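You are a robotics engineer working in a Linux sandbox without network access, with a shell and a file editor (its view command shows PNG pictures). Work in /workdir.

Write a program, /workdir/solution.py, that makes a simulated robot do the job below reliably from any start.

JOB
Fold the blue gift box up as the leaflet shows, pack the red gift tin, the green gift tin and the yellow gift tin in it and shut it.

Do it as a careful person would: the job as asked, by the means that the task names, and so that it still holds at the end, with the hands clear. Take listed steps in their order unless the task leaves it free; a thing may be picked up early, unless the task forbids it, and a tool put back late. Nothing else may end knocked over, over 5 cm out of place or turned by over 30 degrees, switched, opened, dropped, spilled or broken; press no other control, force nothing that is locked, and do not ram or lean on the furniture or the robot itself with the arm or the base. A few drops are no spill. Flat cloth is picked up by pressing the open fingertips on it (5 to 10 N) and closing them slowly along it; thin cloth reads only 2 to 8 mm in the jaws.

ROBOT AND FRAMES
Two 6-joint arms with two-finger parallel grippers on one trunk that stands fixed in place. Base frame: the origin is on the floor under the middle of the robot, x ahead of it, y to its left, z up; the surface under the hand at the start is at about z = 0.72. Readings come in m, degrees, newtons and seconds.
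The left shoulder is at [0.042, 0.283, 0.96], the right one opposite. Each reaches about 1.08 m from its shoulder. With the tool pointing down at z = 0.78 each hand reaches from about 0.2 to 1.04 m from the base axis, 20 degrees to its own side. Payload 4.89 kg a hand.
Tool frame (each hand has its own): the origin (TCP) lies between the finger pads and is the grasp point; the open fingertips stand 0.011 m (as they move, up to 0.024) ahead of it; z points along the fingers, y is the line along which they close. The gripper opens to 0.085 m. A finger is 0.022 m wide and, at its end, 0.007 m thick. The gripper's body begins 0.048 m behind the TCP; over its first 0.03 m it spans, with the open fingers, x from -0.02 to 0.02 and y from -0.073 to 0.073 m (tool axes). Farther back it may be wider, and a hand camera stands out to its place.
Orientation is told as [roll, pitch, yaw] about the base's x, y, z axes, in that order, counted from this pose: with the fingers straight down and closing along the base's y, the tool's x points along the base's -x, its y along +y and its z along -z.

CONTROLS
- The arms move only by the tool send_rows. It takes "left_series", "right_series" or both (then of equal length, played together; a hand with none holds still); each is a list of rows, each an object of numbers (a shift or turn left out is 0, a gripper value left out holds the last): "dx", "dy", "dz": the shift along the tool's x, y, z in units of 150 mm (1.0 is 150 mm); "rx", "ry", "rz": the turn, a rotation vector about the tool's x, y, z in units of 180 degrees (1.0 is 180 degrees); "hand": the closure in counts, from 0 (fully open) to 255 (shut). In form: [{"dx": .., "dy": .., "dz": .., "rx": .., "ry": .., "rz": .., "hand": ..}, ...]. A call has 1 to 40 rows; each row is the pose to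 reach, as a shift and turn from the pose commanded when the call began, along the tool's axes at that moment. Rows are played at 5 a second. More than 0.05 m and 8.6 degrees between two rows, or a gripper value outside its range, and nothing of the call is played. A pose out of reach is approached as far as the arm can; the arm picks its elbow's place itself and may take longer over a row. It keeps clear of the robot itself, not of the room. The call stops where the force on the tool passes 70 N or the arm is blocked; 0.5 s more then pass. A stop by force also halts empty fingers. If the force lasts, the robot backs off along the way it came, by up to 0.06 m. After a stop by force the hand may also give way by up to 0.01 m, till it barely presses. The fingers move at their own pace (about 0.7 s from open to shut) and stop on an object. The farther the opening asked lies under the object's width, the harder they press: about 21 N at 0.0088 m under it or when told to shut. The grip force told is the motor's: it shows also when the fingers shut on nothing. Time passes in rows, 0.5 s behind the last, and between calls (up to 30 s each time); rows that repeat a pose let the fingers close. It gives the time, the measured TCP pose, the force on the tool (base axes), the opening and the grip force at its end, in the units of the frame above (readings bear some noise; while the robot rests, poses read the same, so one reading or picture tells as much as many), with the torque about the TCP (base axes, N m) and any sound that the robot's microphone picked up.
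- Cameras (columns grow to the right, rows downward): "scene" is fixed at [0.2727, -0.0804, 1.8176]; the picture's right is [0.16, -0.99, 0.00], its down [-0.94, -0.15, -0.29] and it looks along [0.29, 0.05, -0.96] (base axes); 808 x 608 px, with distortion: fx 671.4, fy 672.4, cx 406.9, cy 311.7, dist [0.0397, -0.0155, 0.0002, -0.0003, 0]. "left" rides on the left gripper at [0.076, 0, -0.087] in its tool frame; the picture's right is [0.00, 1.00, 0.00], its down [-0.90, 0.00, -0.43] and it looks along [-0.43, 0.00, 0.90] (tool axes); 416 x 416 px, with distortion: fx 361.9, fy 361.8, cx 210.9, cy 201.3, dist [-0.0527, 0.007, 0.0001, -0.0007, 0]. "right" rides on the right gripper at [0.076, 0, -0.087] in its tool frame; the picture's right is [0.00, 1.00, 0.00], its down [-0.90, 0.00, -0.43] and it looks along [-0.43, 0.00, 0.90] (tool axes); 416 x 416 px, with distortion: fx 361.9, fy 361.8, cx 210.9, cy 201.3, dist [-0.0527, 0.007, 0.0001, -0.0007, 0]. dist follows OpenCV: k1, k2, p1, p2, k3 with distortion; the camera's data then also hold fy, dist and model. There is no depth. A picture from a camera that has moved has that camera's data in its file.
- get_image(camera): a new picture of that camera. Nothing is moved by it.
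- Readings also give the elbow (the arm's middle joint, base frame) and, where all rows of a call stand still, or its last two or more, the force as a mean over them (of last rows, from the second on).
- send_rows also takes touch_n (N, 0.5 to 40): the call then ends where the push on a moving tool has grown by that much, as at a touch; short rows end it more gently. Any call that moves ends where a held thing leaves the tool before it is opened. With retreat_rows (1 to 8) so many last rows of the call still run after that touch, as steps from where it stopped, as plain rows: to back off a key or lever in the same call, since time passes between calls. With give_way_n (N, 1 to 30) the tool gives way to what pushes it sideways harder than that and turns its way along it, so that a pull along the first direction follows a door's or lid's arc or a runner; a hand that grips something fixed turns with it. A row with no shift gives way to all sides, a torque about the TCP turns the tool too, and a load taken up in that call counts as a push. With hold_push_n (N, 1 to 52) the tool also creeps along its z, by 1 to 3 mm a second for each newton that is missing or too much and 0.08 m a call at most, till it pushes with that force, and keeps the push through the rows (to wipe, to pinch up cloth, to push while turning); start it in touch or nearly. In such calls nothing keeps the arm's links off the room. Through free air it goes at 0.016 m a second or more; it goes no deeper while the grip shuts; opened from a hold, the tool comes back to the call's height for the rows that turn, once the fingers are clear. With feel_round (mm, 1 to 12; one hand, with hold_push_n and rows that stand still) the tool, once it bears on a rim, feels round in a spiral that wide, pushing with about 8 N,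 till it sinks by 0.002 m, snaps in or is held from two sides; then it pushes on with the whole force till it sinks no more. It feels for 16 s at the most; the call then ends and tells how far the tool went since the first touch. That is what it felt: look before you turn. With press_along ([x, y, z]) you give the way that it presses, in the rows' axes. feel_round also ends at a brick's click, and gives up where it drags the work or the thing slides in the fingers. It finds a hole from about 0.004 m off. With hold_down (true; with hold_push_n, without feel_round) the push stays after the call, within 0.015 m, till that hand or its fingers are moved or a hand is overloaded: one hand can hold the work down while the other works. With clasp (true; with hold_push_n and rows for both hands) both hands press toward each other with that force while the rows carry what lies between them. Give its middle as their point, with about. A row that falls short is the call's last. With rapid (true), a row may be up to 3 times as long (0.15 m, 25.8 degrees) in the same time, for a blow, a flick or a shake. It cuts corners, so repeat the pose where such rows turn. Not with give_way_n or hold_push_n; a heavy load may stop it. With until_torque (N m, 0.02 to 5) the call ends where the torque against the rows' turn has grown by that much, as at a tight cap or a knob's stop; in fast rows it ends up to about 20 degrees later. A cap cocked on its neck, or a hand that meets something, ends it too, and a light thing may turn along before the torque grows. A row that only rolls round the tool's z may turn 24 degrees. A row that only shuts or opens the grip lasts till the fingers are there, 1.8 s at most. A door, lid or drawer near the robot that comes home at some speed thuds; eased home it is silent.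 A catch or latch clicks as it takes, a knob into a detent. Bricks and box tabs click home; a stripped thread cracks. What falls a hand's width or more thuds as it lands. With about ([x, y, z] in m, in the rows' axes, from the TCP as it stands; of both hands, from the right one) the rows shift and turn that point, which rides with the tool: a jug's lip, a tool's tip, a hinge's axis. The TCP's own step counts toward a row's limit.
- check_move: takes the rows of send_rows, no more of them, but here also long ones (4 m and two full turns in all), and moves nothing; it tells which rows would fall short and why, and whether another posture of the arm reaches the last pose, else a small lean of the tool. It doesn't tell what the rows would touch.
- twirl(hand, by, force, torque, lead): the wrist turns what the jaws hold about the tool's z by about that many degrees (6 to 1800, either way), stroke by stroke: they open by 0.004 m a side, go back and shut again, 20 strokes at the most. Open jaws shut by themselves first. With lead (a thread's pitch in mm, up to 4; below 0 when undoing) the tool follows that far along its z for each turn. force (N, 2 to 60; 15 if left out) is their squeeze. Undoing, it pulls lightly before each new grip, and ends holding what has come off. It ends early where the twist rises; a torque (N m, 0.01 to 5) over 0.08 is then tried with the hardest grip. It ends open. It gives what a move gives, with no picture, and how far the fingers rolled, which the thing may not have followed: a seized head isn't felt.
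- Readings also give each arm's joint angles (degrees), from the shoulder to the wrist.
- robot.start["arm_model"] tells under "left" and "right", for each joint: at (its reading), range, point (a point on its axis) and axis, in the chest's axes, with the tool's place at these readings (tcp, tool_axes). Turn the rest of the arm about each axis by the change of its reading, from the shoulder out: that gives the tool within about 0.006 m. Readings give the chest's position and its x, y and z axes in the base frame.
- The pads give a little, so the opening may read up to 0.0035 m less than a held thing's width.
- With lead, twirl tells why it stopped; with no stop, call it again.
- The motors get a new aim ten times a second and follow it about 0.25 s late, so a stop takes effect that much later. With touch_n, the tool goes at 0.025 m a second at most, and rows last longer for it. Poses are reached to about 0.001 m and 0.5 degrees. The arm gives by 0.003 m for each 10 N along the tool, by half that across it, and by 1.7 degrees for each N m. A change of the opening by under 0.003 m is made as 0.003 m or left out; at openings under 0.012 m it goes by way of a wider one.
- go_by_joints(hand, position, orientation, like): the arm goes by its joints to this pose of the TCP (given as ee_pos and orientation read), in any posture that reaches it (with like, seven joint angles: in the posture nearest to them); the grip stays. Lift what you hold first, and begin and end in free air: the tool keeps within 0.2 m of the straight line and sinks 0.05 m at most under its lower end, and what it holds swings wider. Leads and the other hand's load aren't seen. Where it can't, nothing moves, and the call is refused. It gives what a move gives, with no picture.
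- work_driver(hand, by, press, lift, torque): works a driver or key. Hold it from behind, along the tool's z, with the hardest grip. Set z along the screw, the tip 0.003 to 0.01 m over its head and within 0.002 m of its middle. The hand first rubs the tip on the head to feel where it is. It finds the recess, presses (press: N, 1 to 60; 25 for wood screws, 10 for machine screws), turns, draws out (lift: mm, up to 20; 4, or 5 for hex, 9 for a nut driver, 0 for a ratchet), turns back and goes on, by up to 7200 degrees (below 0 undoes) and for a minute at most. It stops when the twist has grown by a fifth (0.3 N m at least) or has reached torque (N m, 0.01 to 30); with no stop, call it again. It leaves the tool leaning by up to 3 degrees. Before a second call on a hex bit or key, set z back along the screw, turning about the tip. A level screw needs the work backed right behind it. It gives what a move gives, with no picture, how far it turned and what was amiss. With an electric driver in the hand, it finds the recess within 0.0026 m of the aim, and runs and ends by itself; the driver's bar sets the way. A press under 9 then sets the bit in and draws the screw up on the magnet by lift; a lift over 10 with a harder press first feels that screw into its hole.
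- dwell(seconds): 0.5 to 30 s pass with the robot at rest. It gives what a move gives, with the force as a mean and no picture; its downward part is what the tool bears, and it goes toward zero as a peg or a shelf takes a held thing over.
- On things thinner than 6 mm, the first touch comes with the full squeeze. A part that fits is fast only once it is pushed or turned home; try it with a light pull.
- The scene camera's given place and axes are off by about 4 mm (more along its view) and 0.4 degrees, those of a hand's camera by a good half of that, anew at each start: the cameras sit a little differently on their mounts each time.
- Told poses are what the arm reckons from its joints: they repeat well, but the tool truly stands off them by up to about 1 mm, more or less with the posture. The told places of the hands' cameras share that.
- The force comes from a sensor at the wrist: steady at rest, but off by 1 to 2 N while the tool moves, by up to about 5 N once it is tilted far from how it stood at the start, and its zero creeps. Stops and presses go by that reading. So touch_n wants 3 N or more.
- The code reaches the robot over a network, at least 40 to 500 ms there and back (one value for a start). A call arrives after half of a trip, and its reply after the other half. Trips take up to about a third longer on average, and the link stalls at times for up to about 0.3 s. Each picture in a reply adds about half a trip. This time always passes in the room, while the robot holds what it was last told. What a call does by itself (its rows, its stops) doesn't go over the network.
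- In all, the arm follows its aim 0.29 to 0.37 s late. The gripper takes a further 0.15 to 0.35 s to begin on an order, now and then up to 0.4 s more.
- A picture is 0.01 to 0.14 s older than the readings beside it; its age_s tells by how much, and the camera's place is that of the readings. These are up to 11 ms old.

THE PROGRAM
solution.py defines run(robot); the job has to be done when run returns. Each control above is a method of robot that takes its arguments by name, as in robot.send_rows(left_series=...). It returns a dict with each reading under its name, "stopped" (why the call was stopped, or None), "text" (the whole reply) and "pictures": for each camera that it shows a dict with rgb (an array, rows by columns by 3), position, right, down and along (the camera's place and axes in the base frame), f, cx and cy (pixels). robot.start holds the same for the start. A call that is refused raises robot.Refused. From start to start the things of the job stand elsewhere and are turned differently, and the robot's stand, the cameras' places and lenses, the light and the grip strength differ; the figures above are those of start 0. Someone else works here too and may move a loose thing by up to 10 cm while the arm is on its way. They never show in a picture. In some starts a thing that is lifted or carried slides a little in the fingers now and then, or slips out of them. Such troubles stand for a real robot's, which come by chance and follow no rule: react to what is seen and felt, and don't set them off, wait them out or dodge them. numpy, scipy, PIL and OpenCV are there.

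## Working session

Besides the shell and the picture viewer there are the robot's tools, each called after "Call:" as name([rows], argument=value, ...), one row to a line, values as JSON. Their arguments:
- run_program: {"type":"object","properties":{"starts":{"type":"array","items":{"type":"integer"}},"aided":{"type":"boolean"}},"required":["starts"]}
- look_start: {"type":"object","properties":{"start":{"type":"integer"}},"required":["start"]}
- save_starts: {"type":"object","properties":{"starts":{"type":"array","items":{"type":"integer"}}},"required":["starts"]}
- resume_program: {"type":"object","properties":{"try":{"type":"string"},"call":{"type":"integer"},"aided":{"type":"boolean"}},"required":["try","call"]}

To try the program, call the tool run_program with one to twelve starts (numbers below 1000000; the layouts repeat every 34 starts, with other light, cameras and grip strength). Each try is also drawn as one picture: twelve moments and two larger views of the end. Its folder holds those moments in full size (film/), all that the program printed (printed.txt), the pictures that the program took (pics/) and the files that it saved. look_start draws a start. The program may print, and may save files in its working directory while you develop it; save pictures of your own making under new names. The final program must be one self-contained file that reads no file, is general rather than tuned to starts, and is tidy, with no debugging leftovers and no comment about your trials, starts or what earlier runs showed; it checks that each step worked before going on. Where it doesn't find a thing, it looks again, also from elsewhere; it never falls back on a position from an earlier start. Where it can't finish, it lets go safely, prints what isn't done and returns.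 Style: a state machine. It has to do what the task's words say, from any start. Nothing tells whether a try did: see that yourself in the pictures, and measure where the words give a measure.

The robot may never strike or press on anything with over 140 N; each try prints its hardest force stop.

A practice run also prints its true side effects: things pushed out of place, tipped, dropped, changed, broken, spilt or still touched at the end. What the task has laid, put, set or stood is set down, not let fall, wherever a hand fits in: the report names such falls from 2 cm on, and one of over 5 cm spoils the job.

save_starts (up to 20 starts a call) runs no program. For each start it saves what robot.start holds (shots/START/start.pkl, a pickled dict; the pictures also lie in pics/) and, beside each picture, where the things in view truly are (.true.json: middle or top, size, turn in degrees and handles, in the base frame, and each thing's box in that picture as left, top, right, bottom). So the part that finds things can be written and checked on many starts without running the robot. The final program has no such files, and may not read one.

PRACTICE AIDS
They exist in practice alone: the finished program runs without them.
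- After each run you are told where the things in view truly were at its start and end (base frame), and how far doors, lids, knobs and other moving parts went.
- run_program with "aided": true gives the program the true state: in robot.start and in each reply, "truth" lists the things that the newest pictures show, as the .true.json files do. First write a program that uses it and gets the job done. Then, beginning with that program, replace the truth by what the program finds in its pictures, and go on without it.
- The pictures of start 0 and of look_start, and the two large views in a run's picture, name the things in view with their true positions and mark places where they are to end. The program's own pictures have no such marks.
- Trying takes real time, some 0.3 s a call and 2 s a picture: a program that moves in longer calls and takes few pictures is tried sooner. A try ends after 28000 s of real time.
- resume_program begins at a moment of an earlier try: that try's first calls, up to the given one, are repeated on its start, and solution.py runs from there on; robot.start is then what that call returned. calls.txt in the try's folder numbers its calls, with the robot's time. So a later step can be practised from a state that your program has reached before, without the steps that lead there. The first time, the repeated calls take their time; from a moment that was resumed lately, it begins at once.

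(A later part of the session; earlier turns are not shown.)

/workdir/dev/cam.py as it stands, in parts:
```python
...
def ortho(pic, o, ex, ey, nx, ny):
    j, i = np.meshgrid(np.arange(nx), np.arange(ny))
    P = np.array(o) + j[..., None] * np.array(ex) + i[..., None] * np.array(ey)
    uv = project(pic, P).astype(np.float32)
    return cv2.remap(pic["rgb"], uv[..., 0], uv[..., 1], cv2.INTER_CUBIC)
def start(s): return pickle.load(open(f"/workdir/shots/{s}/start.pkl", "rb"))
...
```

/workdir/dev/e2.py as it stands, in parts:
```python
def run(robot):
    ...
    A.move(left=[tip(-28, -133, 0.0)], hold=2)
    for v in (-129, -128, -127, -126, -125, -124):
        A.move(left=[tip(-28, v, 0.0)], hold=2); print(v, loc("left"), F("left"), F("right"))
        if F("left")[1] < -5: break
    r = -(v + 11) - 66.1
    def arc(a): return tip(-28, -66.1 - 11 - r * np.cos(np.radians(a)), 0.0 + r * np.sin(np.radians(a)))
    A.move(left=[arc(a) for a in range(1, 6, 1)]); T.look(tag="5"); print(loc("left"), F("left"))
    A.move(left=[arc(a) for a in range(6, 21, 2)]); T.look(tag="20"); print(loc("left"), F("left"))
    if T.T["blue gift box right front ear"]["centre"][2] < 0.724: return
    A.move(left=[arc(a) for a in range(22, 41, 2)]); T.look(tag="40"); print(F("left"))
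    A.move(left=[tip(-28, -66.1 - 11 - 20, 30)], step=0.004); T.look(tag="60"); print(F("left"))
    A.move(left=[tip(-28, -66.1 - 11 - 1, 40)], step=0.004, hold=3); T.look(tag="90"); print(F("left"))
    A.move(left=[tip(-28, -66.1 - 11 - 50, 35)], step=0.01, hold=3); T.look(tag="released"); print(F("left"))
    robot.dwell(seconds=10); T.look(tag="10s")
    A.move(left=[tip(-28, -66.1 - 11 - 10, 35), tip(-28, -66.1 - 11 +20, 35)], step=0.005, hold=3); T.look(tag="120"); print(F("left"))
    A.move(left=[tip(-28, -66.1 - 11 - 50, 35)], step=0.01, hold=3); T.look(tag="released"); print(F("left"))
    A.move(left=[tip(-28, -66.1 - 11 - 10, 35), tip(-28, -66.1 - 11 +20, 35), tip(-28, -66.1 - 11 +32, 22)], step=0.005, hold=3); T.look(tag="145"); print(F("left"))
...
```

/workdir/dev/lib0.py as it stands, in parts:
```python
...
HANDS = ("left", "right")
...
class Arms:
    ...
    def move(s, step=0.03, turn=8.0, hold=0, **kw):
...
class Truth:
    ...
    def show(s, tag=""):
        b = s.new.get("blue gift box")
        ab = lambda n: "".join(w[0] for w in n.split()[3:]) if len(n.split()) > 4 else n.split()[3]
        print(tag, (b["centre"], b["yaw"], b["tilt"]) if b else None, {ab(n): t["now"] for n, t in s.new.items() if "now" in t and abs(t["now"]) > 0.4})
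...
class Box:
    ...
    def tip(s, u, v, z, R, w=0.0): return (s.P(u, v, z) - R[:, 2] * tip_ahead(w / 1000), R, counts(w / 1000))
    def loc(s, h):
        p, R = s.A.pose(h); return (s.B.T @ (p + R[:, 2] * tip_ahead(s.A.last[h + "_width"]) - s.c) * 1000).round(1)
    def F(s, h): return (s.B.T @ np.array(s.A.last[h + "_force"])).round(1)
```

View /workdir/v/a.png

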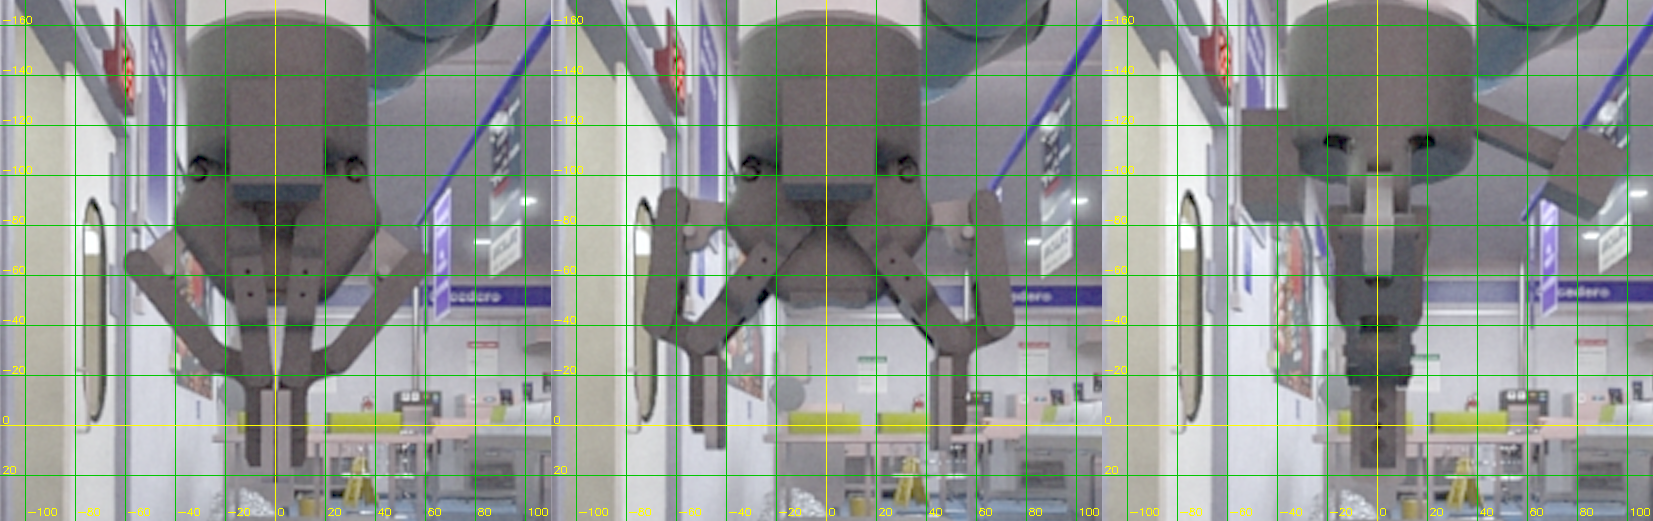

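```bash
cd /workdir/dev; for g in osmesa egl; do MUJOCO_GL=$g timeout 60 python3 -c "
import mujoco
m=mujoco.MjModel.from_xml_string('<mujoco><worldbody><geom size=\"1\"/></worldbody></mujoco>')
r=mujoco.Renderer(m,100,100); d=mujoco.MjData(m); mujoco.mj_forward(m,d); r.update_scene(d); print('$g ok',r.render().shape)" 2>&1 | tail -1; done; python3 -c "
import mujoco; print(mujoco.mj_multiRay.__doc__[:900])"; python3 - <<'EOF'
from cam import *
for s in (0,1,2,3,31):
    d=start(s); m=d['arm_model']['left']; print(d['left_joint angles'],d['right_joint angles'],m['point'][0],d['chest position'],d['left_ee_pos'],d['right_ee_pos'],d['left_orientation'])
EOF
```

```text
AttributeError: 'NoneType' object has no attribute 'glGetError'
AttributeError: 'NoneType' object has no attribute 'eglQueryString'
mj_multiRay(m: mujoco._structs.MjModel, d: mujoco._structs.MjData, pnt: typing.Annotated[numpy.typing.NDArray[numpy.float64], "[3, 1]"], vec: typing.Annotated[numpy.typing.NDArray[numpy.float64], "[m, 1]"], geomgroup: typing.Annotated[numpy.typing.NDArray[numpy.uint8], "[6, 1]"] | None, flg_static: bool, bodyexclude: typing.SupportsInt | typing.SupportsIndex, geomid: typing.Annotated[numpy.typing.NDArray[numpy.int32], "[m, 1]", "flags.writeable"], dist: typing.Annotated[numpy.typing.NDArray[numpy.float64], "[m, 1]", "flags.writeable"], normal: typing.Annotated[numpy.typing.NDArray[numpy.float64], "[m, 1]", "flags.writeable"] | None, nray: typing.SupportsInt | typing.SupportsIndex, cutoff: typing.SupportsFloat | typing.SupportsIndex) -> None

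Intersect multiple rays emanating from a single point, compute normals if given. Similar semantics to mj_ray, but vec, normal and dist are arrays. G
[7.3, 18.7, 0.0, 89.0, 107.6, 90.0, 7.3] [-7.4, 15.3, 0.0, 99.2, 114.5, 90.0, -7.4] [0.06, 0.42, 0.0] [-0.0, -0.0, 0.9602] [0.6476, 0.2096, 1.0016] [0.6416, -0.3601, 0.9652] [0.0, 0.0, 0.0]
[8.6, 9.5, 0.0, 101.2, 110.8, 90.0, 8.5] [7.4, 14.6, 0.0, 90.5, 105.1, 90.0, 7.4] [0.06, 0.42, 0.0] [-0.0002, 0.0, 0.96] [0.571, 0.2075, 0.9984] [0.6236, -0.2117, 1.027] [0.0, 0.0, 0.0]
[-10.2, 18.3, 0.0, 84.6, 102.9, 90.0, -10.2] [9.0, 11.4, 0.0, 105.3, 116.8, 90.0, 8.9] [0.06, 0.42, 0.0] [0.0001, -0.0001, 0.96] [0.6893, 0.3964, 1.0343] [0.5671, -0.2045, 0.9582] [0.0, 0.0, 0.0]
[-6.0, 20.1, 0.0, 86.6, 106.7, 90.0, -6.1] [1.5, 26.7, 0.0, 82.4, 109.1, 90.1, 1.5] [0.06, 0.42, 0.0] [-0.0, 0.0, 0.96] [0.6923, 0.3515, 1.0049] [0.7177, -0.2694, 0.969] [0.0, 0.0, -0.1]
[1.6, 18.1, 0.0, 90.5, 108.7, 90.0, 1.5] [6.8, 9.5, 0.0, 106.0, 115.4, 90.0, 6.9] [0.06, 0.42, 0.0] [-0.0001, -0.0, 0.96] [0.6599, 0.2691, 0.9966] [0.5639, -0.2254, 0.9684] [0.0, 0.0, 0.0]
```

View /workdir/runs/009_start31/film.png

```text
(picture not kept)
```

```bash
cd /workdir/dev && cat > sim.py <<'EOF'
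"""My own offline stand-in for the robot and the box: for designing moves only."""
import numpy as np, mujoco, cv2, pickle, collections
from scipy.spatial.transform import Rotation as Rot
DOWN = np.diag([-1.0, 1.0, -1.0]); HANDS = ("left", "right")
ARM = pickle.load(open("/workdir/shots/0/start.pkl", "rb"))["arm_model"]
J = [0, 1, 3, 4, 5, 6]; CH = np.array([0, 0, 0.96])
def rodr(a, t):
    K = np.array([[0, -a[2], a[1]], [a[2], 0, -a[0]], [-a[1], a[0], 0]]); return np.eye(3) + np.sin(t) * K + (1 - np.cos(t)) * K @ K
AM = {h: dict(pt=np.array(ARM[h]["point"])[J] + CH, ax=np.array([np.array(ARM[h]["axis"][j]) / np.linalg.norm(ARM[h]["axis"][j]) for j in J]), at=np.array(ARM[h]["at"])[J], rng=np.array(ARM[h]["range"])[J], tcp=np.array(ARM[h]["tcp"]) + CH) for h in HANDS}
def fk(h, q):
    m = AM[h]; R = np.eye(3); t = np.zeros(3); P = []; A = []
    for i in range(6):
        P.append(R @ m["pt"][i] + t); A.append(R @ m["ax"][i])
        Ri = rodr(m["ax"][i], np.radians(q[i] - m["at"][i])); t = R @ (m["pt"][i] - Ri @ m["pt"][i]) + t; R = R @ Ri
    return R @ m["tcp"] + t, R @ DOWN, np.array(P), np.array(A)
def ik(h, p, R, q):
    q = q.copy()
    for _ in range(40):
        p0, R0, P, A = fk(h, q)
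        e = np.r_[p - p0, 0.3 * Rot.from_matrix(R @ R0.T).as_rotvec()]
        if np.abs(e).max() < 2e-5: break
        Jm = np.vstack([np.cross(A, p0 - P).T, 0.3 * A.T])
        q += np.clip(np.degrees(np.linalg.solve(Jm.T @ Jm + 1e-6 * np.eye(6), Jm.T @ e)), -15, 15)
    return q, np.abs(e).max()
def capsules(h, q):
    p, R, P, A = fk(h, q); s = 1 if h == "left" else -1; out = A[1] * s
    sh = P[0]; el = P[2]; w1 = P[3]; w2 = P[4]; w3 = p - R[:, 2] * 0.242
    el_in = el - out * (out @ (el - sh)) - out * 0.138; el_out = el_in + out * 0.131; w1o = w1 - out * (out @ (w1 - el_out))
    return [("upper", sh - out * 0.138, el_in, 0.06), ("elbow", el_in - out * 0.02, el_out + out * 0.01, 0.062), ("fore", el_out, w1o, 0.045), ("w1", w1o + out * 0.015, w2, 0.043),
            ("w2", w2 - (w3 - w2) * 0.15, w3, 0.043), ("w3", w3 - R[:, 2] * 0.015, p - R[:, 2] * 0.15, 0.043)]
def hull(name, pts): return f'<mesh name="{name}" vertex="{" ".join("%.5f" % (x / 1000) for p in pts for x in p)}"/>'
def prism(poly, x0, x1): return [(x, y, z) for y, z in poly for x in (x0, x1)]
TH = 1.6
EAR = [(0, 2.0), (0, 51), (36.6, 48.4), (61.8, 35.4), (61.8, 6), (58.6, 2.2)]
WING = [(0, 1.5), (6.6, 3), (15, 8.7), (20, 13.7), (27.4, 23.7), (38.2, 43.7), (44, 57), (44, 110), (0, 126)]
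FLAP = [(103.4, 0), (103.4, 27), (101, 36), (94, 44), (83, 46.9)]
def build(edge, c, yaw, tins, dens=0.45, mu=0.37):
    assets = []; 
    def panel(n, poly):
        assets.append(hull(n, [(x, y, z) for x, y in poly for z in (-TH / 2, TH / 2)]))
        return f'<geom name="{n}" type="mesh" mesh="{n}" class="card"/>'
    def rect(n, x0, x1, y0, y1): return f'<geom name="{n}" type="box" class="card" pos="{(x0+x1)/2000} {(y0+y1)/2000} 0" size="{abs(x1-x0)/2000} {abs(y1-y0)/2000} {TH/2000}"/>'
    def body(n, x, y, ax, inner, rng="-100 178"): return f'<body name="{n}" pos="{x/1000} {y/1000} 0"><joint name="{n}" axis="{ax}" range="{rng}" armature="4e-6"/>{inner}</body>'
    S = (("l", -1), ("r", 1)); ax = {-1: "0 1 0", 1: "0 -1 0"}
    ears = lambda f, d: "".join(body(f"{n}{f}e", s * 113.4, 0, ax[s], panel(f"{n}{f}e", [(s * a, d * b) for a, b in EAR])) for n, s in S)
    wings = "".join(body(f"{n}lw", s * 107.4, 0, ax[s], panel(f"{n}lw", [(s * a, b) for a, b in WING])) for n, s in S)
    flap = body("tf", 0, 129.7, "1 0 0", panel("tf", FLAP + [(-a, b) for a, b in FLAP]))
    lid = body("lid", 0, 52, "1 0 0", rect("lid", -107.4, 107.4, 0, 129.7) + wings + flap)
    sides = "".join(body(f"{n}ow", s * 115.8, 0, ax[s], rect(f"{n}ow", 0, s * 52, -65.5, 65.5) + body(f"{n}wt", s * 52, 0, ax[s], rect(f"{n}wt", 0, s * 4.8, -63.5, 63.5) +
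                    body(f"{n}iw", s * 4.8, 0, ax[s], panel(f"{n}iw", [(0, -63.2), (0, 63.2), (s * 50.5, 60.3), (s * 50.5, -60.3)]), "-100 120"), "-100 120")) for n, s in S)
    box = f'<body name="base" pos="{c[0]} {c[1]} {0.72+TH/2000}" euler="0 0 {yaw}"><freejoint name="base"/>' + rect("base", -115.8, 115.8, -66.1, 66.1) + \
        body("fw", 0, -66.1, "-1 0 0", rect("fw", -113.4, 113.4, -52, 0) + ears("f", -1)) + body("bw", 0, 66.1, "1 0 0", rect("bw", -113.4, 113.4, 0, 52) + ears("b", 1) + lid) + sides + "</body>"
    for s, n in ((1, "p"), (-1, "n")):
        m = lambda poly, o: [(s * (y - o[0]), z - o[1]) for y, z in poly]
        assets.append(hull("fol" + n, prism(m([(49.2, 3.5), (53, 3.5), (55, 1), (73, -35), (74, -43), (68, -46), (45, -39), (44, -28)], (50.2, -33.5)), -10, 10)))
        assets.append(hull("fol2" + n, prism(m([(56, -27), (73, -35), (74, -43), (68, -46), (45, -39), (44, -28)], (50.2, -33.5)), -13.5, 13.5)))
        assets.append(hull("spr" + n, prism(m([(8, -74), (10, -84), (18, -82), (55, -37), (47, -29)], (13.2, -77.5)), -13.5, 13.5) + prism(m([(8, -74), (18, -82), (45, -50), (36, -42)], (13.2, -77.5)), -19.5, 19.5)))
        assets.append(hull("cou" + n, prism(m([(74, -40), (62, -38), (55, -80), (57, -93), (68, -93)], (31.2, -84)), -13.5, 13.5) + prism(m([(72, -55), (60, -55), (55, -80), (57, -93), (68, -93)], (31.2, -84)), -18, 18)))
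    assets.append(hull("palm", prism([(-20, -48), (20, -48), (42, -78), (42, -100), (-42, -100), (-42, -78)], -20, 20) + prism([(-25, -82), (25, -82), (25, -100), (-25, -100)], -35, 35)))
    hands = ""; eq = ""; act = ""; excl = ""
    for h in HANDS:
        f = ""
        for s, n in ((1, "p"), (-1, "n")):
            f += f'''<body name="{h}_spr{n}" pos="0 {s*0.0132} -0.0775" gravcomp="1"><joint name="{h}_a{n}" axis="{s} 0 0" range="-0.02 0.81" armature="0.005" damping="0.15"/><geom name="{h}:link" class="{h}" type="mesh" mesh="spr{n}"/>
              <body pos="0 {s*0.037} 0.044" gravcomp="1"><joint name="{h}_b{n}" axis="{s} 0 0" armature="0.003"/><geom name="{h}:back{n}" class="{h}" type="mesh" mesh="fol{n}"/><geom name="{h}:elbow{n}" class="{h}" type="mesh" mesh="fol2{n}"/>
              <geom name="{h}:pad{n}" class="{h}" type="box" pos="0 {s*(0.0460-0.0502)} {0.0335-0.00775}" size="0.011 0.0034 0.01875" friction="0.65" rgba=".7 .7 .7 1"/></body></body>
              <body pos="0 {s*0.0312} -0.084" gravcomp="1"><joint name="{h}_c{n}" axis="{s} 0 0" armature="0.001"/><geom name="{h}:coupler{n}" class="{h}" type="mesh" mesh="cou{n}"/></body>'''.replace(f'"{h}:link"', f'"{h}:link{n}"')
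            eq += f'<joint joint1="{h}_b{n}" joint2="{h}_a{n}" polycoef="0 -1 0 0 0" solref="0.003 1" solimp="0.99 0.999 0.001"/><joint joint1="{h}_c{n}" joint2="{h}_a{n}" solref="0.003 1"/>'
            act += f'<position name="{h}{n}" joint="{h}_a{n}" kp="14" forcerange="-1.15 1.15"/>'
        eq += f'<joint joint1="{h}_an" joint2="{h}_ap" solref="0.003 1" solimp="0.99 0.999 0.001"/>'
        hands += f'''<body name="{h}" gravcomp="1"><joint name="{h}_x" type="slide" axis="1 0 0" stiffness="5500" damping="200"/><joint type="slide" axis="0 1 0" stiffness="5500" damping="200"/><joint type="slide" axis="0 0 1" stiffness="3300" damping="150"/>
          <joint name="{h}_r" type="ball" stiffness="34" damping="1.2" armature="0.01"/><inertial pos="0 0 0" mass="2" diaginertia="0.005 0.005 0.005"/>
          <geom name="{h}:palm" class="{h}" type="mesh" mesh="palm"/><geom name="{h}:body" class="{h}" type="cylinder" pos="0 0 -0.135" size="0.0375 0.037"/>
          <geom name="{h}:block" class="{h}" type="box" pos="-0.044 0 -0.104" size="0.01 0.017 0.022"/><geom name="{h}:cam" class="{h}" type="box" pos="0.082 0 -0.101" euler="0 -25 0" size="0.014 0.014 0.015"/>
          <geom name="{h}:stalk" class="{h}" type="capsule" fromto="0.035 0 -0.122 0.075 0 -0.105" size="0.006"/>{f}</body>'''
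        for n, a, b, r in capsules(h, AM[h]["at"]):
            hands += f'<body name="{h}_{n}" mocap="true"><geom name="{h}:{n}" type="capsule" size="{r} {np.linalg.norm(b-a)/2}" contype="0" conaffinity="0" rgba=".6 .7 .8 1" group="1"/></body>'
    col = dict(red="1 .1 .1 1", green=".1 .6 .2 1", yellow="1 .8 .1 1")
    tn = "".join(f'<body name="{n}" pos="{x} {y} 0.7312" euler="0 0 {a}"><freejoint/><geom name="{n}" type="box" size="0.051 0.027 0.011" mass="0.12" contype="1" conaffinity="7" friction="0.35" rgba="{col[n]}"/></body>' for n, (x, y, a) in tins.items())
    return f'''<mujoco><option timestep="0.001" cone="elliptic" impratio="10" integrator="implicitfast"><flag multiccd="enable"/></option>
    <default><geom solref="0.004 1" solimp="0.95 0.99 0.001"/><default class="card"><geom density="{dens/TH*1000}" friction="{mu}" contype="1" conaffinity="7" rgba=".25 .45 .9 1" solref="0.002 1" solimp="0.98 0.999 0.0005"/></default>
    <default class="left"><geom contype="2" conaffinity="5" friction="0.5" mass="0.02" rgba=".45 .4 .4 1"/></default><default class="right"><geom contype="4" conaffinity="3" friction="0.5" mass="0.02" rgba=".4 .45 .4 1"/></default></default>
    <asset>{"".join(assets)}</asset><worldbody><geom name="table" type="box" pos="{edge+0.35} 0.05 0.705" size="0.35 0.6 0.015" friction="{mu}" contype="1" conaffinity="7" rgba=".85 .85 .8 1"/>
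    {box}{hands}{tn}</worldbody><equality>{eq}</equality><actuator>{act}</actuator></mujoco>'''
LEN = dict(fw=227, bw=227, lid=215, tf=207, lfe=49, rfe=49, lbe=49, rbe=49, llw=124, rlw=124, low=131, row=131, lwt=127, rwt=127, liw=126, riw=126)
LONG = dict(fw="front wall", bw="back wall", lid="lid", tf="tuck flap", fe="front ear", be="back ear", lw="lid wing", ow="outer wall", wt="wall top", iw="inner wall")
class Refused(Exception): pass
class Sim:
    Refused = Refused
    def __init__(s, edge=0.52, c=(0.54, 0.03), yaw=-90, tins={}, moment=0.45, keep=0.55, dens=0.45, mu=0.37, angles=None):
        s.m = m = mujoco.MjModel.from_xml_string(build(edge, c, yaw, tins, dens, mu)); s.d = d = mujoco.MjData(m); s.edge = edge; s.tins = list(tins)
        s.names = list(LEN); s.jid = np.array([m.joint(n).id for n in LEN]); s.qa = m.jnt_qposadr[s.jid]; s.da = m.jnt_dofadr[s.jid]
        s.My = np.array([LEN[n] for n in LEN]) / 1000 * moment; s.keep = keep; s.peak = np.full(16, 0.087); s.rest = np.zeros(16); s.lock = dict(l=False, r=False)
        m.dof_damping[s.da] = s.My * 0.02; m.dof_frictionloss[s.da] = s.My * 0.03
        for n, a in (angles or {}).items():
            i = s.names.index(n); s.peak[i] = abs(np.radians(a)) / keep + 0.087; s.rest[i] = np.radians(a); d.qpos[s.qa[i]] = s.rest[i]
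        s.cmd = {}; s.q = {}; s.grip = dict(left=0.0, right=0.0); s.gnow = dict(left=0.0, right=0.0); s.adr = {h: m.joint(h + "_x").qposadr[0] for h in HANDS}
        for h, y in (("left", 0.3), ("right", -0.3)):
            s.cmd[h] = (np.array([0.62, y, 1.0]), DOWN.copy()); s.q[h] = ik(h, *s.cmd[h], AM[h]["at"])[0]; s.aim(h, *s.cmd[h]); a = s.adr[h]; d.qpos[a:a + 7] = m.qpos_spring[a:a + 7]
        s.gname = [m.geom(i).name for i in range(m.ngeom)]
        s.G = {h: [i for i, n in enumerate(s.gname) if n.startswith(h + ":")] for h in HANDS}
        s.card = [s.gname.index(n) for n in ["base"] + s.names]; s.table = s.gname.index("table")
        s.shots = []; s.clear(); s.sound = []; s.watch = None; s.advance(0.3); s.start = s.reply()
    def clear(s): s.touch = collections.defaultdict(float); s.near = {}; s.qr = {h: np.array([[999.] * 6, [-999.] * 6]) for h in HANDS}
    def aim(s, h, p, R):
        a = s.adr[h]; s.m.qpos_spring[a:a + 3] = p; mujoco.mju_mat2Quat(s.m.qpos_spring[a + 3:a + 7], np.ascontiguousarray(R).ravel())
    def angles(s): return dict(zip(s.names, np.degrees(s.d.qpos[s.qa])))
    def advance(s, T):
        m, d = s.m, s.d
        for _ in range(max(1, round(T / 0.005))):
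            th = d.qpos[s.qa]; s.peak = np.maximum(s.peak, np.abs(th)); el = 0.087 + (1 - s.keep) * (s.peak - 0.087)
            s.rest = np.clip(s.rest, th - el, th + el); k = s.My / el; rest = s.rest.copy()
            for j, n in ((10, "l"), (11, "r")):
                if not s.lock[n] and abs(th[j] - 1.571) < 0.12 and th[j + 2] + th[j + 4] > 3.05: s.lock[n] = True; s.sound.append("click")
                if s.lock[n]: k[[j, j + 2, j + 4]] = 2.0; rest[[j, j + 2, j + 4]] = np.pi / 2
            m.jnt_stiffness[s.jid] = k; m.qpos_spring[s.qa] = rest
            for i, h in enumerate(HANDS):
                s.gnow[h] += np.clip(s.grip[h] - s.gnow[h], -1.8, 1.8); w = 0.0853 * (1 - s.gnow[h] / 255) - (0.009 if s.gnow[h] > 254 else 0)
                d.ctrl[2 * i:2 * i + 2] = 0.6992 - np.arcsin((w / 2 - 0.0426 + 0.037) / 0.0575)
            mujoco.mj_step(m, d, 5)
    def pose(s, h): a = s.adr[h]; return s.d.qpos[a:a + 3].copy(), Rot.from_quat(np.roll(s.d.qpos[a + 3:a + 7], -1)).as_matrix()
    def force(s, h): a = s.adr[h]; return (s.d.qpos[a:a + 3] - s.m.qpos_spring[a:a + 3]) * [5500, 5500, 3300]
    def width(s, h): return max(0, 2 * (0.0575 * np.sin(0.6992 - s.d.joint(h + "_ap").qpos[0]) - 0.037 + 0.0426))
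    def monitor(s):
        m, d = s.m, s.d; f = np.zeros(6)
        for h in HANDS:
            s.q[h], e = ik(h, *s.pose(h), s.q[h]); s.qr[h] = np.array([np.minimum(s.qr[h][0], s.q[h]), np.maximum(s.qr[h][1], s.q[h])])
            if e > 1e-3 or (s.q[h] < AM[h]["rng"][:, 0]).any() or (s.q[h] > AM[h]["rng"][:, 1]).any(): s.near[h + " OUT OF REACH"] = -1
            for n, a, b, r in capsules(h, s.q[h]):
                i = m.body(f"{h}_{n}").mocapid[0]; d.mocap_pos[i] = (a + b) / 2; mujoco.mju_quatZ2Vec(d.mocap_quat[i], b - a)
        mujoco.mj_forward(m, d)
        for i in range(d.ncon):
            a, b = sorted((s.gname[d.contact[i].geom1], s.gname[d.contact[i].geom2]), key=lambda n: ":" not in n)
            if ":" in a: mujoco.mj_contactForce(m, d, i, f); s.touch[a[0] + a[a.index(":"):] + ">" + b] = max(s.touch[a[0] + a[a.index(":"):] + ">" + b], f[0])
        X = d.geom_xpos; rb = m.geom_rbound
        def pairs(A, B, key, lim):
            A = np.array(A); B = np.array(B); D = np.linalg.norm(X[A][:, None] - X[B][None], axis=2) - rb[A][:, None] - rb[B][None]
            for i, j in zip(*np.where(D < lim)):
                x = mujoco.mj_geomDistance(m, d, A[i], B[j], lim, None)
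                if x < lim and x < s.near.get(key, (9,))[0]: s.near[key] = (x, s.gname[A[i]], s.gname[B[j]], round(d.time, 1))
        pairs(s.G["left"], s.G["right"], "arms", 0.04)
        big = [i for h in HANDS for i in s.G[h] if not any(k in s.gname[i] for k in ("pad", "back", "elbowp", "elbown"))]
        pairs(big, [s.table], "table", 0.02); pairs([i for i in big if m.geom_group[i] == 1], s.card, "arm-card", 0.02)
        if s.watch: s.watch(s)
    def truth(s):
        b = s.d.body("base"); R = b.xmat.reshape(3, 3)
        T = [dict(name="blue gift box", centre=list(b.xpos.round(4)), yaw=round(float(np.degrees(np.arctan2(R[1, 0], R[0, 0]))), 1), tilt=round(float(np.degrees(np.arccos(min(1, R[2, 2])))), 1))]
        for n, a in s.angles().items(): T.append(dict(name="blue gift box " + (LONG[n] if n in LONG else dict(l="left ", r="right ")[n[0]] + LONG[n[1:]]), now=round(float(a), 1)))
        for n in s.tins:
            b = s.d.body(n); R = b.xmat.reshape(3, 3); T.append(dict(name=n + " gift tin", centre=list(b.xpos), yaw=np.degrees(np.arctan2(R[1, 0], R[0, 0])), tilt=np.degrees(np.arccos(min(1, R[2, 2])))))
        return T
    def reply(s, stopped=None):
        r = dict(stopped=stopped, time=s.d.time, truth=s.truth(), pictures={}, text="sound: " + " ".join(s.sound) if s.sound else "", arm_model=ARM); s.sound = []
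        for h in HANDS:
            p, R = s.pose(h); r[h + "_ee_pos"] = list(p); r[h + "_orientation"] = list(Rot.from_matrix(R @ DOWN).as_euler("xyz", degrees=True))
            r[h + "_force"] = list(s.force(h)); r[h + "_width"] = s.width(h); r[h + "_joint angles"] = list(np.insert(s.q[h], 2, 0)); r[h + "_grip_force"] = 0; r[h + "_torque"] = [0, 0, 0]
        return r
    def send_rows(s, left_series=None, right_series=None, touch_n=None, **kw):
        ser = {h: x for h, x in zip(HANDS, (left_series, right_series)) if x}; base = {h: s.cmd[h] for h in ser}; F0 = {h: s.force(h) for h in ser}; stop = None
        n = len(next(iter(ser.values()))); assert n <= 40
        for i in range(n):
            seg = {}
            for h, rows in ser.items():
                r = rows[i]; p = base[h][0] + base[h][1] @ np.array([r.get(k, 0) for k in ("dx", "dy", "dz")]) * 0.15
                R = base[h][1] @ Rot.from_rotvec(np.array([r.get(k, 0) for k in ("rx", "ry", "rz")]) * np.pi).as_matrix()
                rv = Rot.from_matrix(s.cmd[h][1].T @ R).as_rotvec(); an = np.linalg.norm(rv)
                if np.linalg.norm(p - s.cmd[h][0]) > 0.05001 or np.degrees(an) > 8.601: raise Refused("row too long")
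                seg[h] = (s.cmd[h][0], p - s.cmd[h][0], s.cmd[h][1], rv / max(an, 1e-12), an)
                if "hand" in r: s.grip[h] = r["hand"]
            K = 20 if not touch_n else int(max(20, max(np.linalg.norm(g[1]) for g in seg.values()) / 0.025 / 0.01))
            for k in range(1, K + 1):
                for h, (p, dp, R, ax, an) in seg.items(): s.cmd[h] = (p + dp * k / K, R @ rodr(ax, an * k / K)); s.aim(h, *s.cmd[h])
                s.advance(0.01)
                for h in ser:
                    if np.linalg.norm(s.force(h)) > 70: stop = f"{h}: the force on the tool passed its limit"
                    elif touch_n and k > 2 and np.linalg.norm(s.force(h) - F0[h]) > touch_n + 5: stop = f"{h}: the force on the tool changed by as much as was asked"
                if stop: break
            s.monitor()
            if stop:
                for h in ser: s.cmd[h] = s.pose(h); s.aim(h, *s.cmd[h])
                break
        s.advance(0.5); return s.reply(stop)
    def dwell(s, seconds): s.advance(min(seconds, 1)); return s.reply()
    def get_image(s, camera): return s.reply()
    def report(s, tag=""):
        b = s.truth()[0]
        print(f"[{tag} t={s.d.time:.0f}]", [round(float(x) * 1000, 1) for x in b["centre"]], b["yaw"], b["tilt"], {n: round(a) for n, a in s.angles().items() if abs(a) > 1}, [k for k, v in s.lock.items() if v])
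        print("   touch", {k: round(float(v), 1) for k, v in s.touch.items() if v > 0.05})
        if s.near: print("   near", {k: (round(v[0] * 1000), *v[1:]) if v != -1 else "!" for k, v in s.near.items()})
        for h in HANDS:
            r = s.qr[h]
            if r[0, 0] < 900 and ((r[0] - AM[h]["rng"][:, 0] < 10).any() or (AM[h]["rng"][:, 1] - r[1] < 10).any() or r[0, 4] < 15 or r[1, 4] > 165): print("   joints", h, r.round().astype(int).tolist())
        s.clear()
    def snap(s, tag="", az=-120, el=25, dist=0.75, at=(0, 0, 50), fov=0.55, n=(400, 300), arms=False):
        b = s.d.body("base"); R = b.xmat.reshape(3, 3); B = Rot.from_euler("z", np.arctan2(R[1, 0], R[0, 0])).as_matrix()
        tgt = np.array([*b.xpos[:2], 0.72]) + B @ np.array(at) / 1000; a, e = np.radians([az, el])
        fw = -B @ np.array([np.cos(a) * np.cos(e), np.sin(a) * np.cos(e), np.sin(e)]); rt = np.cross(fw, [0, 0, 1]); rt /= np.linalg.norm(rt); dn = np.cross(fw, rt)
        x, y = np.meshgrid((np.arange(n[0]) - n[0] / 2) / n[0] * fov, (np.arange(n[1]) - n[1] / 2) / n[0] * fov)
        V = (fw + x[..., None] * rt + y[..., None] * dn).reshape(-1, 3); V /= np.linalg.norm(V, axis=1)[:, None]; N = len(V)
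        g = np.zeros(N, np.int32); dd = np.zeros(N); nr = np.zeros(3 * N)
        mujoco.mj_multiRay(s.m, s.d, tgt - fw * dist, V.ravel(), np.array([1, arms, 0, 0, 0, 0], np.uint8), True, -1, g, dd, nr, N, 9.0)
        L = np.array([-0.3, 0.4, 0.85]); im = s.m.geom_rgba[g, :3] * (0.65 + 0.45 * (nr.reshape(-1, 3) @ L))[:, None]; im[g < 0] = 0.12
        im = (np.clip(im, 0, 1) * 255).astype(np.uint8).reshape(n[1], n[0], 3); g = g.reshape(n[1], n[0])
        im[1:][g[1:] != g[:-1]] //= 3; im[:, 1:][g[:, 1:] != g[:, :-1]] //= 3
        cv2.putText(im, tag, (3, 14), 0, 0.5, (255, 60, 60), 1); s.shots.append(im)
    def save(s, cols=4, path="/workdir/v/a.png"):
        S = s.shots + [np.zeros_like(s.shots[0])] * (-len(s.shots) % cols)
        cv2.imwrite(path, np.vstack([np.hstack(S[i:i + cols]) for i in range(0, len(S), cols)])[..., ::-1]); s.shots = []
EOF
cat > t1.py <<'EOF'
import time
from sim import *
from lib0 import *
S=Sim(edge=0.555,c=(0.646,0.018)); A=Arms(S); T=Truth(S)
X=Box(A,[0.646,0.018,0.72],-90); tip=X.tip
t=time.time()
RH = X.R(90, 35); RL = X.R(0, 0, -45)
A.move(right=[tip(50, 15, 60, RH, 85),tip(50, 15, 15, RH, 85)], step=0.045)
A.move(right=[tip(50, 15, 0, RH, 85)], step=0.004, hold=2); print(X.loc("right"), X.F("right"))
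A.move(left=[tip(-28, -160, 60, RL), tip(-28, -150, -25, RL), tip(-28, -112, -25, RL)], hold=2); S.snap('a',arms=True,dist=1.5); S.snap('b')
def edge(v, z): return tip(-28, v - 7.8, z - 7.8, RL)
def arc(a, r=40): return edge(-66.1 - r * np.cos(np.radians(a)) - 0.8*np.sin(np.radians(a)), 0.8 + r * np.sin(np.radians(a)) - 0.8*np.cos(np.radians(a)))
A.move(left=[arc(a) for a in range(0,91,6)]); S.report('90'); S.snap('c'); print(X.F('left'))
A.move(left=[arc(a) for a in range(90,0,-10)]); S.report('rel'); S.snap('d',az=-90,el=5); S.save(2); print(time.time()-t)
EOF
python3 t1.py
```

```text
[50.1 15.   7.7] [-0.2  0.  25.2]
[90 t=13] [646.2, 18.0, 720.8] -90.1 0.0 {'fw': 12} []
   touch {'r:padp>base': 6.4, 'r:padn>base': 6.4, 'l:padp>fw': 1.7, 'l:padn>fw': 2.5}
[ 0. -0.  0.]
[rel t=15] [646.2, 18.0, 720.8] -90.1 0.0 {'fw': 12} []
   touch {'r:padp>base': 6.3, 'r:padn>base': 6.3}
4.555247068405151
```

View /workdir/v/a.png

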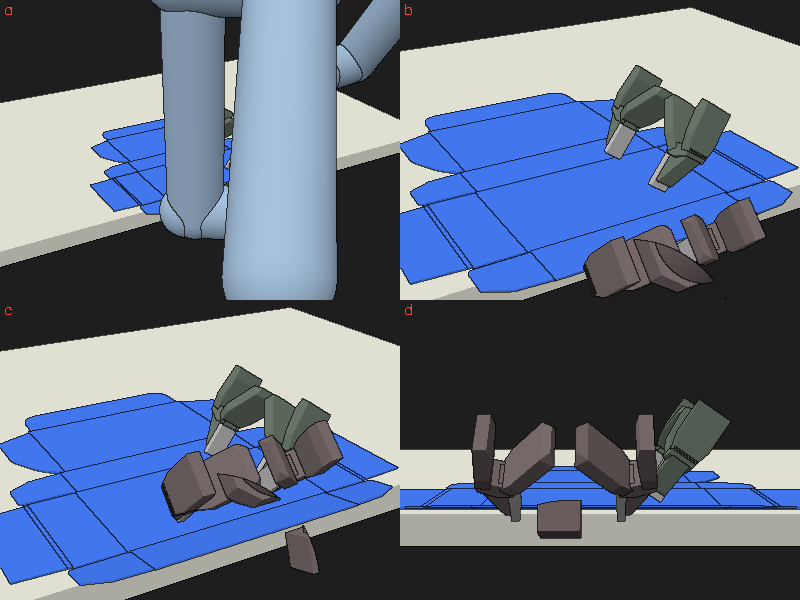

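```bash
cd /workdir/dev && python3 - <<'EOF'
s=open('sim.py').read()
s=s.replace('range="-0.02 0.81"','range="-1 46.6"')
s=s.replace('''<geom name="{h}:palm" class''','''<body gravcomp="1"><geom name="{h}:palm" class''').replace('''size="0.006"/>{f}</body>''','''size="0.006"/>{f}</body></body>''')
s=s.replace('''        for i in range(d.ncon):
''','''        now = collections.defaultdict(float)
        for i in range(d.ncon):
''').replace('''s.touch[a[0] + a[a.index(":"):] + ">" + b] = max(s.touch[a[0] + a[a.index(":"):] + ">" + b], f[0])''','''now[a[0] + a[a.index(":"):].rstrip("pn") + ">" + b] += f[0]
        for k, v in now.items(): s.touch[k] = max(s.touch[k], v)''')
s=s.replace('.rstrip("pn") + ">"','.replace("padp", "pad").replace("padn", "pad").replace("backp", "back").replace("backn", "back") + ">"')
open('sim.py','w').write(s)
EOF
sed -i "s/S.snap('a',arms=True,dist=1.5)/S.snap('a',arms=True,dist=2.2,az=90,el=35)/" t1.py; python3 t1.py
```

```text
[50.1 15.   7.7] [-1.2  0.  24.1]
[90 t=13] [646.2, 17.9, 720.8] -90.0 0.0 {'fw': 89} []
   touch {'r:pad>base': 24.9, 'l:pad>fw': 5.1}
[ 0.1 -2.5 -0.9]
[rel t=15] [646.2, 17.9, 720.8] -90.0 0.0 {'fw': 46} []
   touch {'r:pad>base': 23.5, 'l:pad>fw': 2.5}
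5.3812010288238525
```

View /workdir/v/a.png

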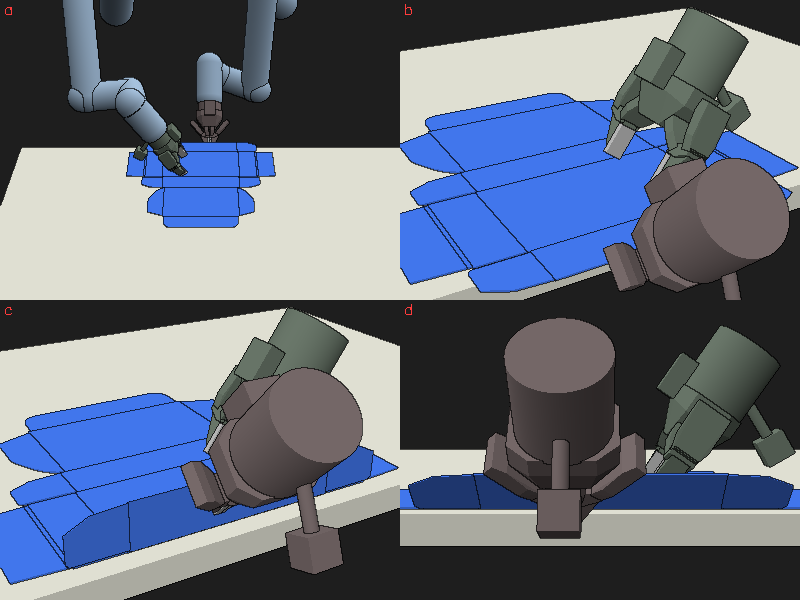

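```bash
cd /workdir/dev && python3 - <<'EOF'
from cam import *
ims=[]
for s in [10,22,28,30,27,2]:
    im=ortho(start(s)['pictures']['scene'],[0.6,0.7,0.7975],[0,-0.0025,0],[-0.0025,0,0],560,320)
    im=(255*(im/255.)**0.6).astype(np.uint8)
    for x in (0,0.1,0.2,0.3): y=int((0.6-x)/0.0025); cv2.line(im,(0,y),(559,y),(255,255,0),1); cv2.putText(im,str(x),(0,y),0,0.4,(255,255,0))
    for y in (-0.42,0,0.42): x=int((0.7-y)/0.0025); cv2.line(im,(x,0),(x,319),(255,255,0),1)
    cv2.putText(im,str(s),(5,25),0,0.9,(255,255,0),2); ims.append(im)
cv2.imwrite('../v/a.png',np.vstack([np.hstack(ims[i*3:i*3+3]) for i in range(2)])[...,::-1])
EOF
```

```text
(no output)
```

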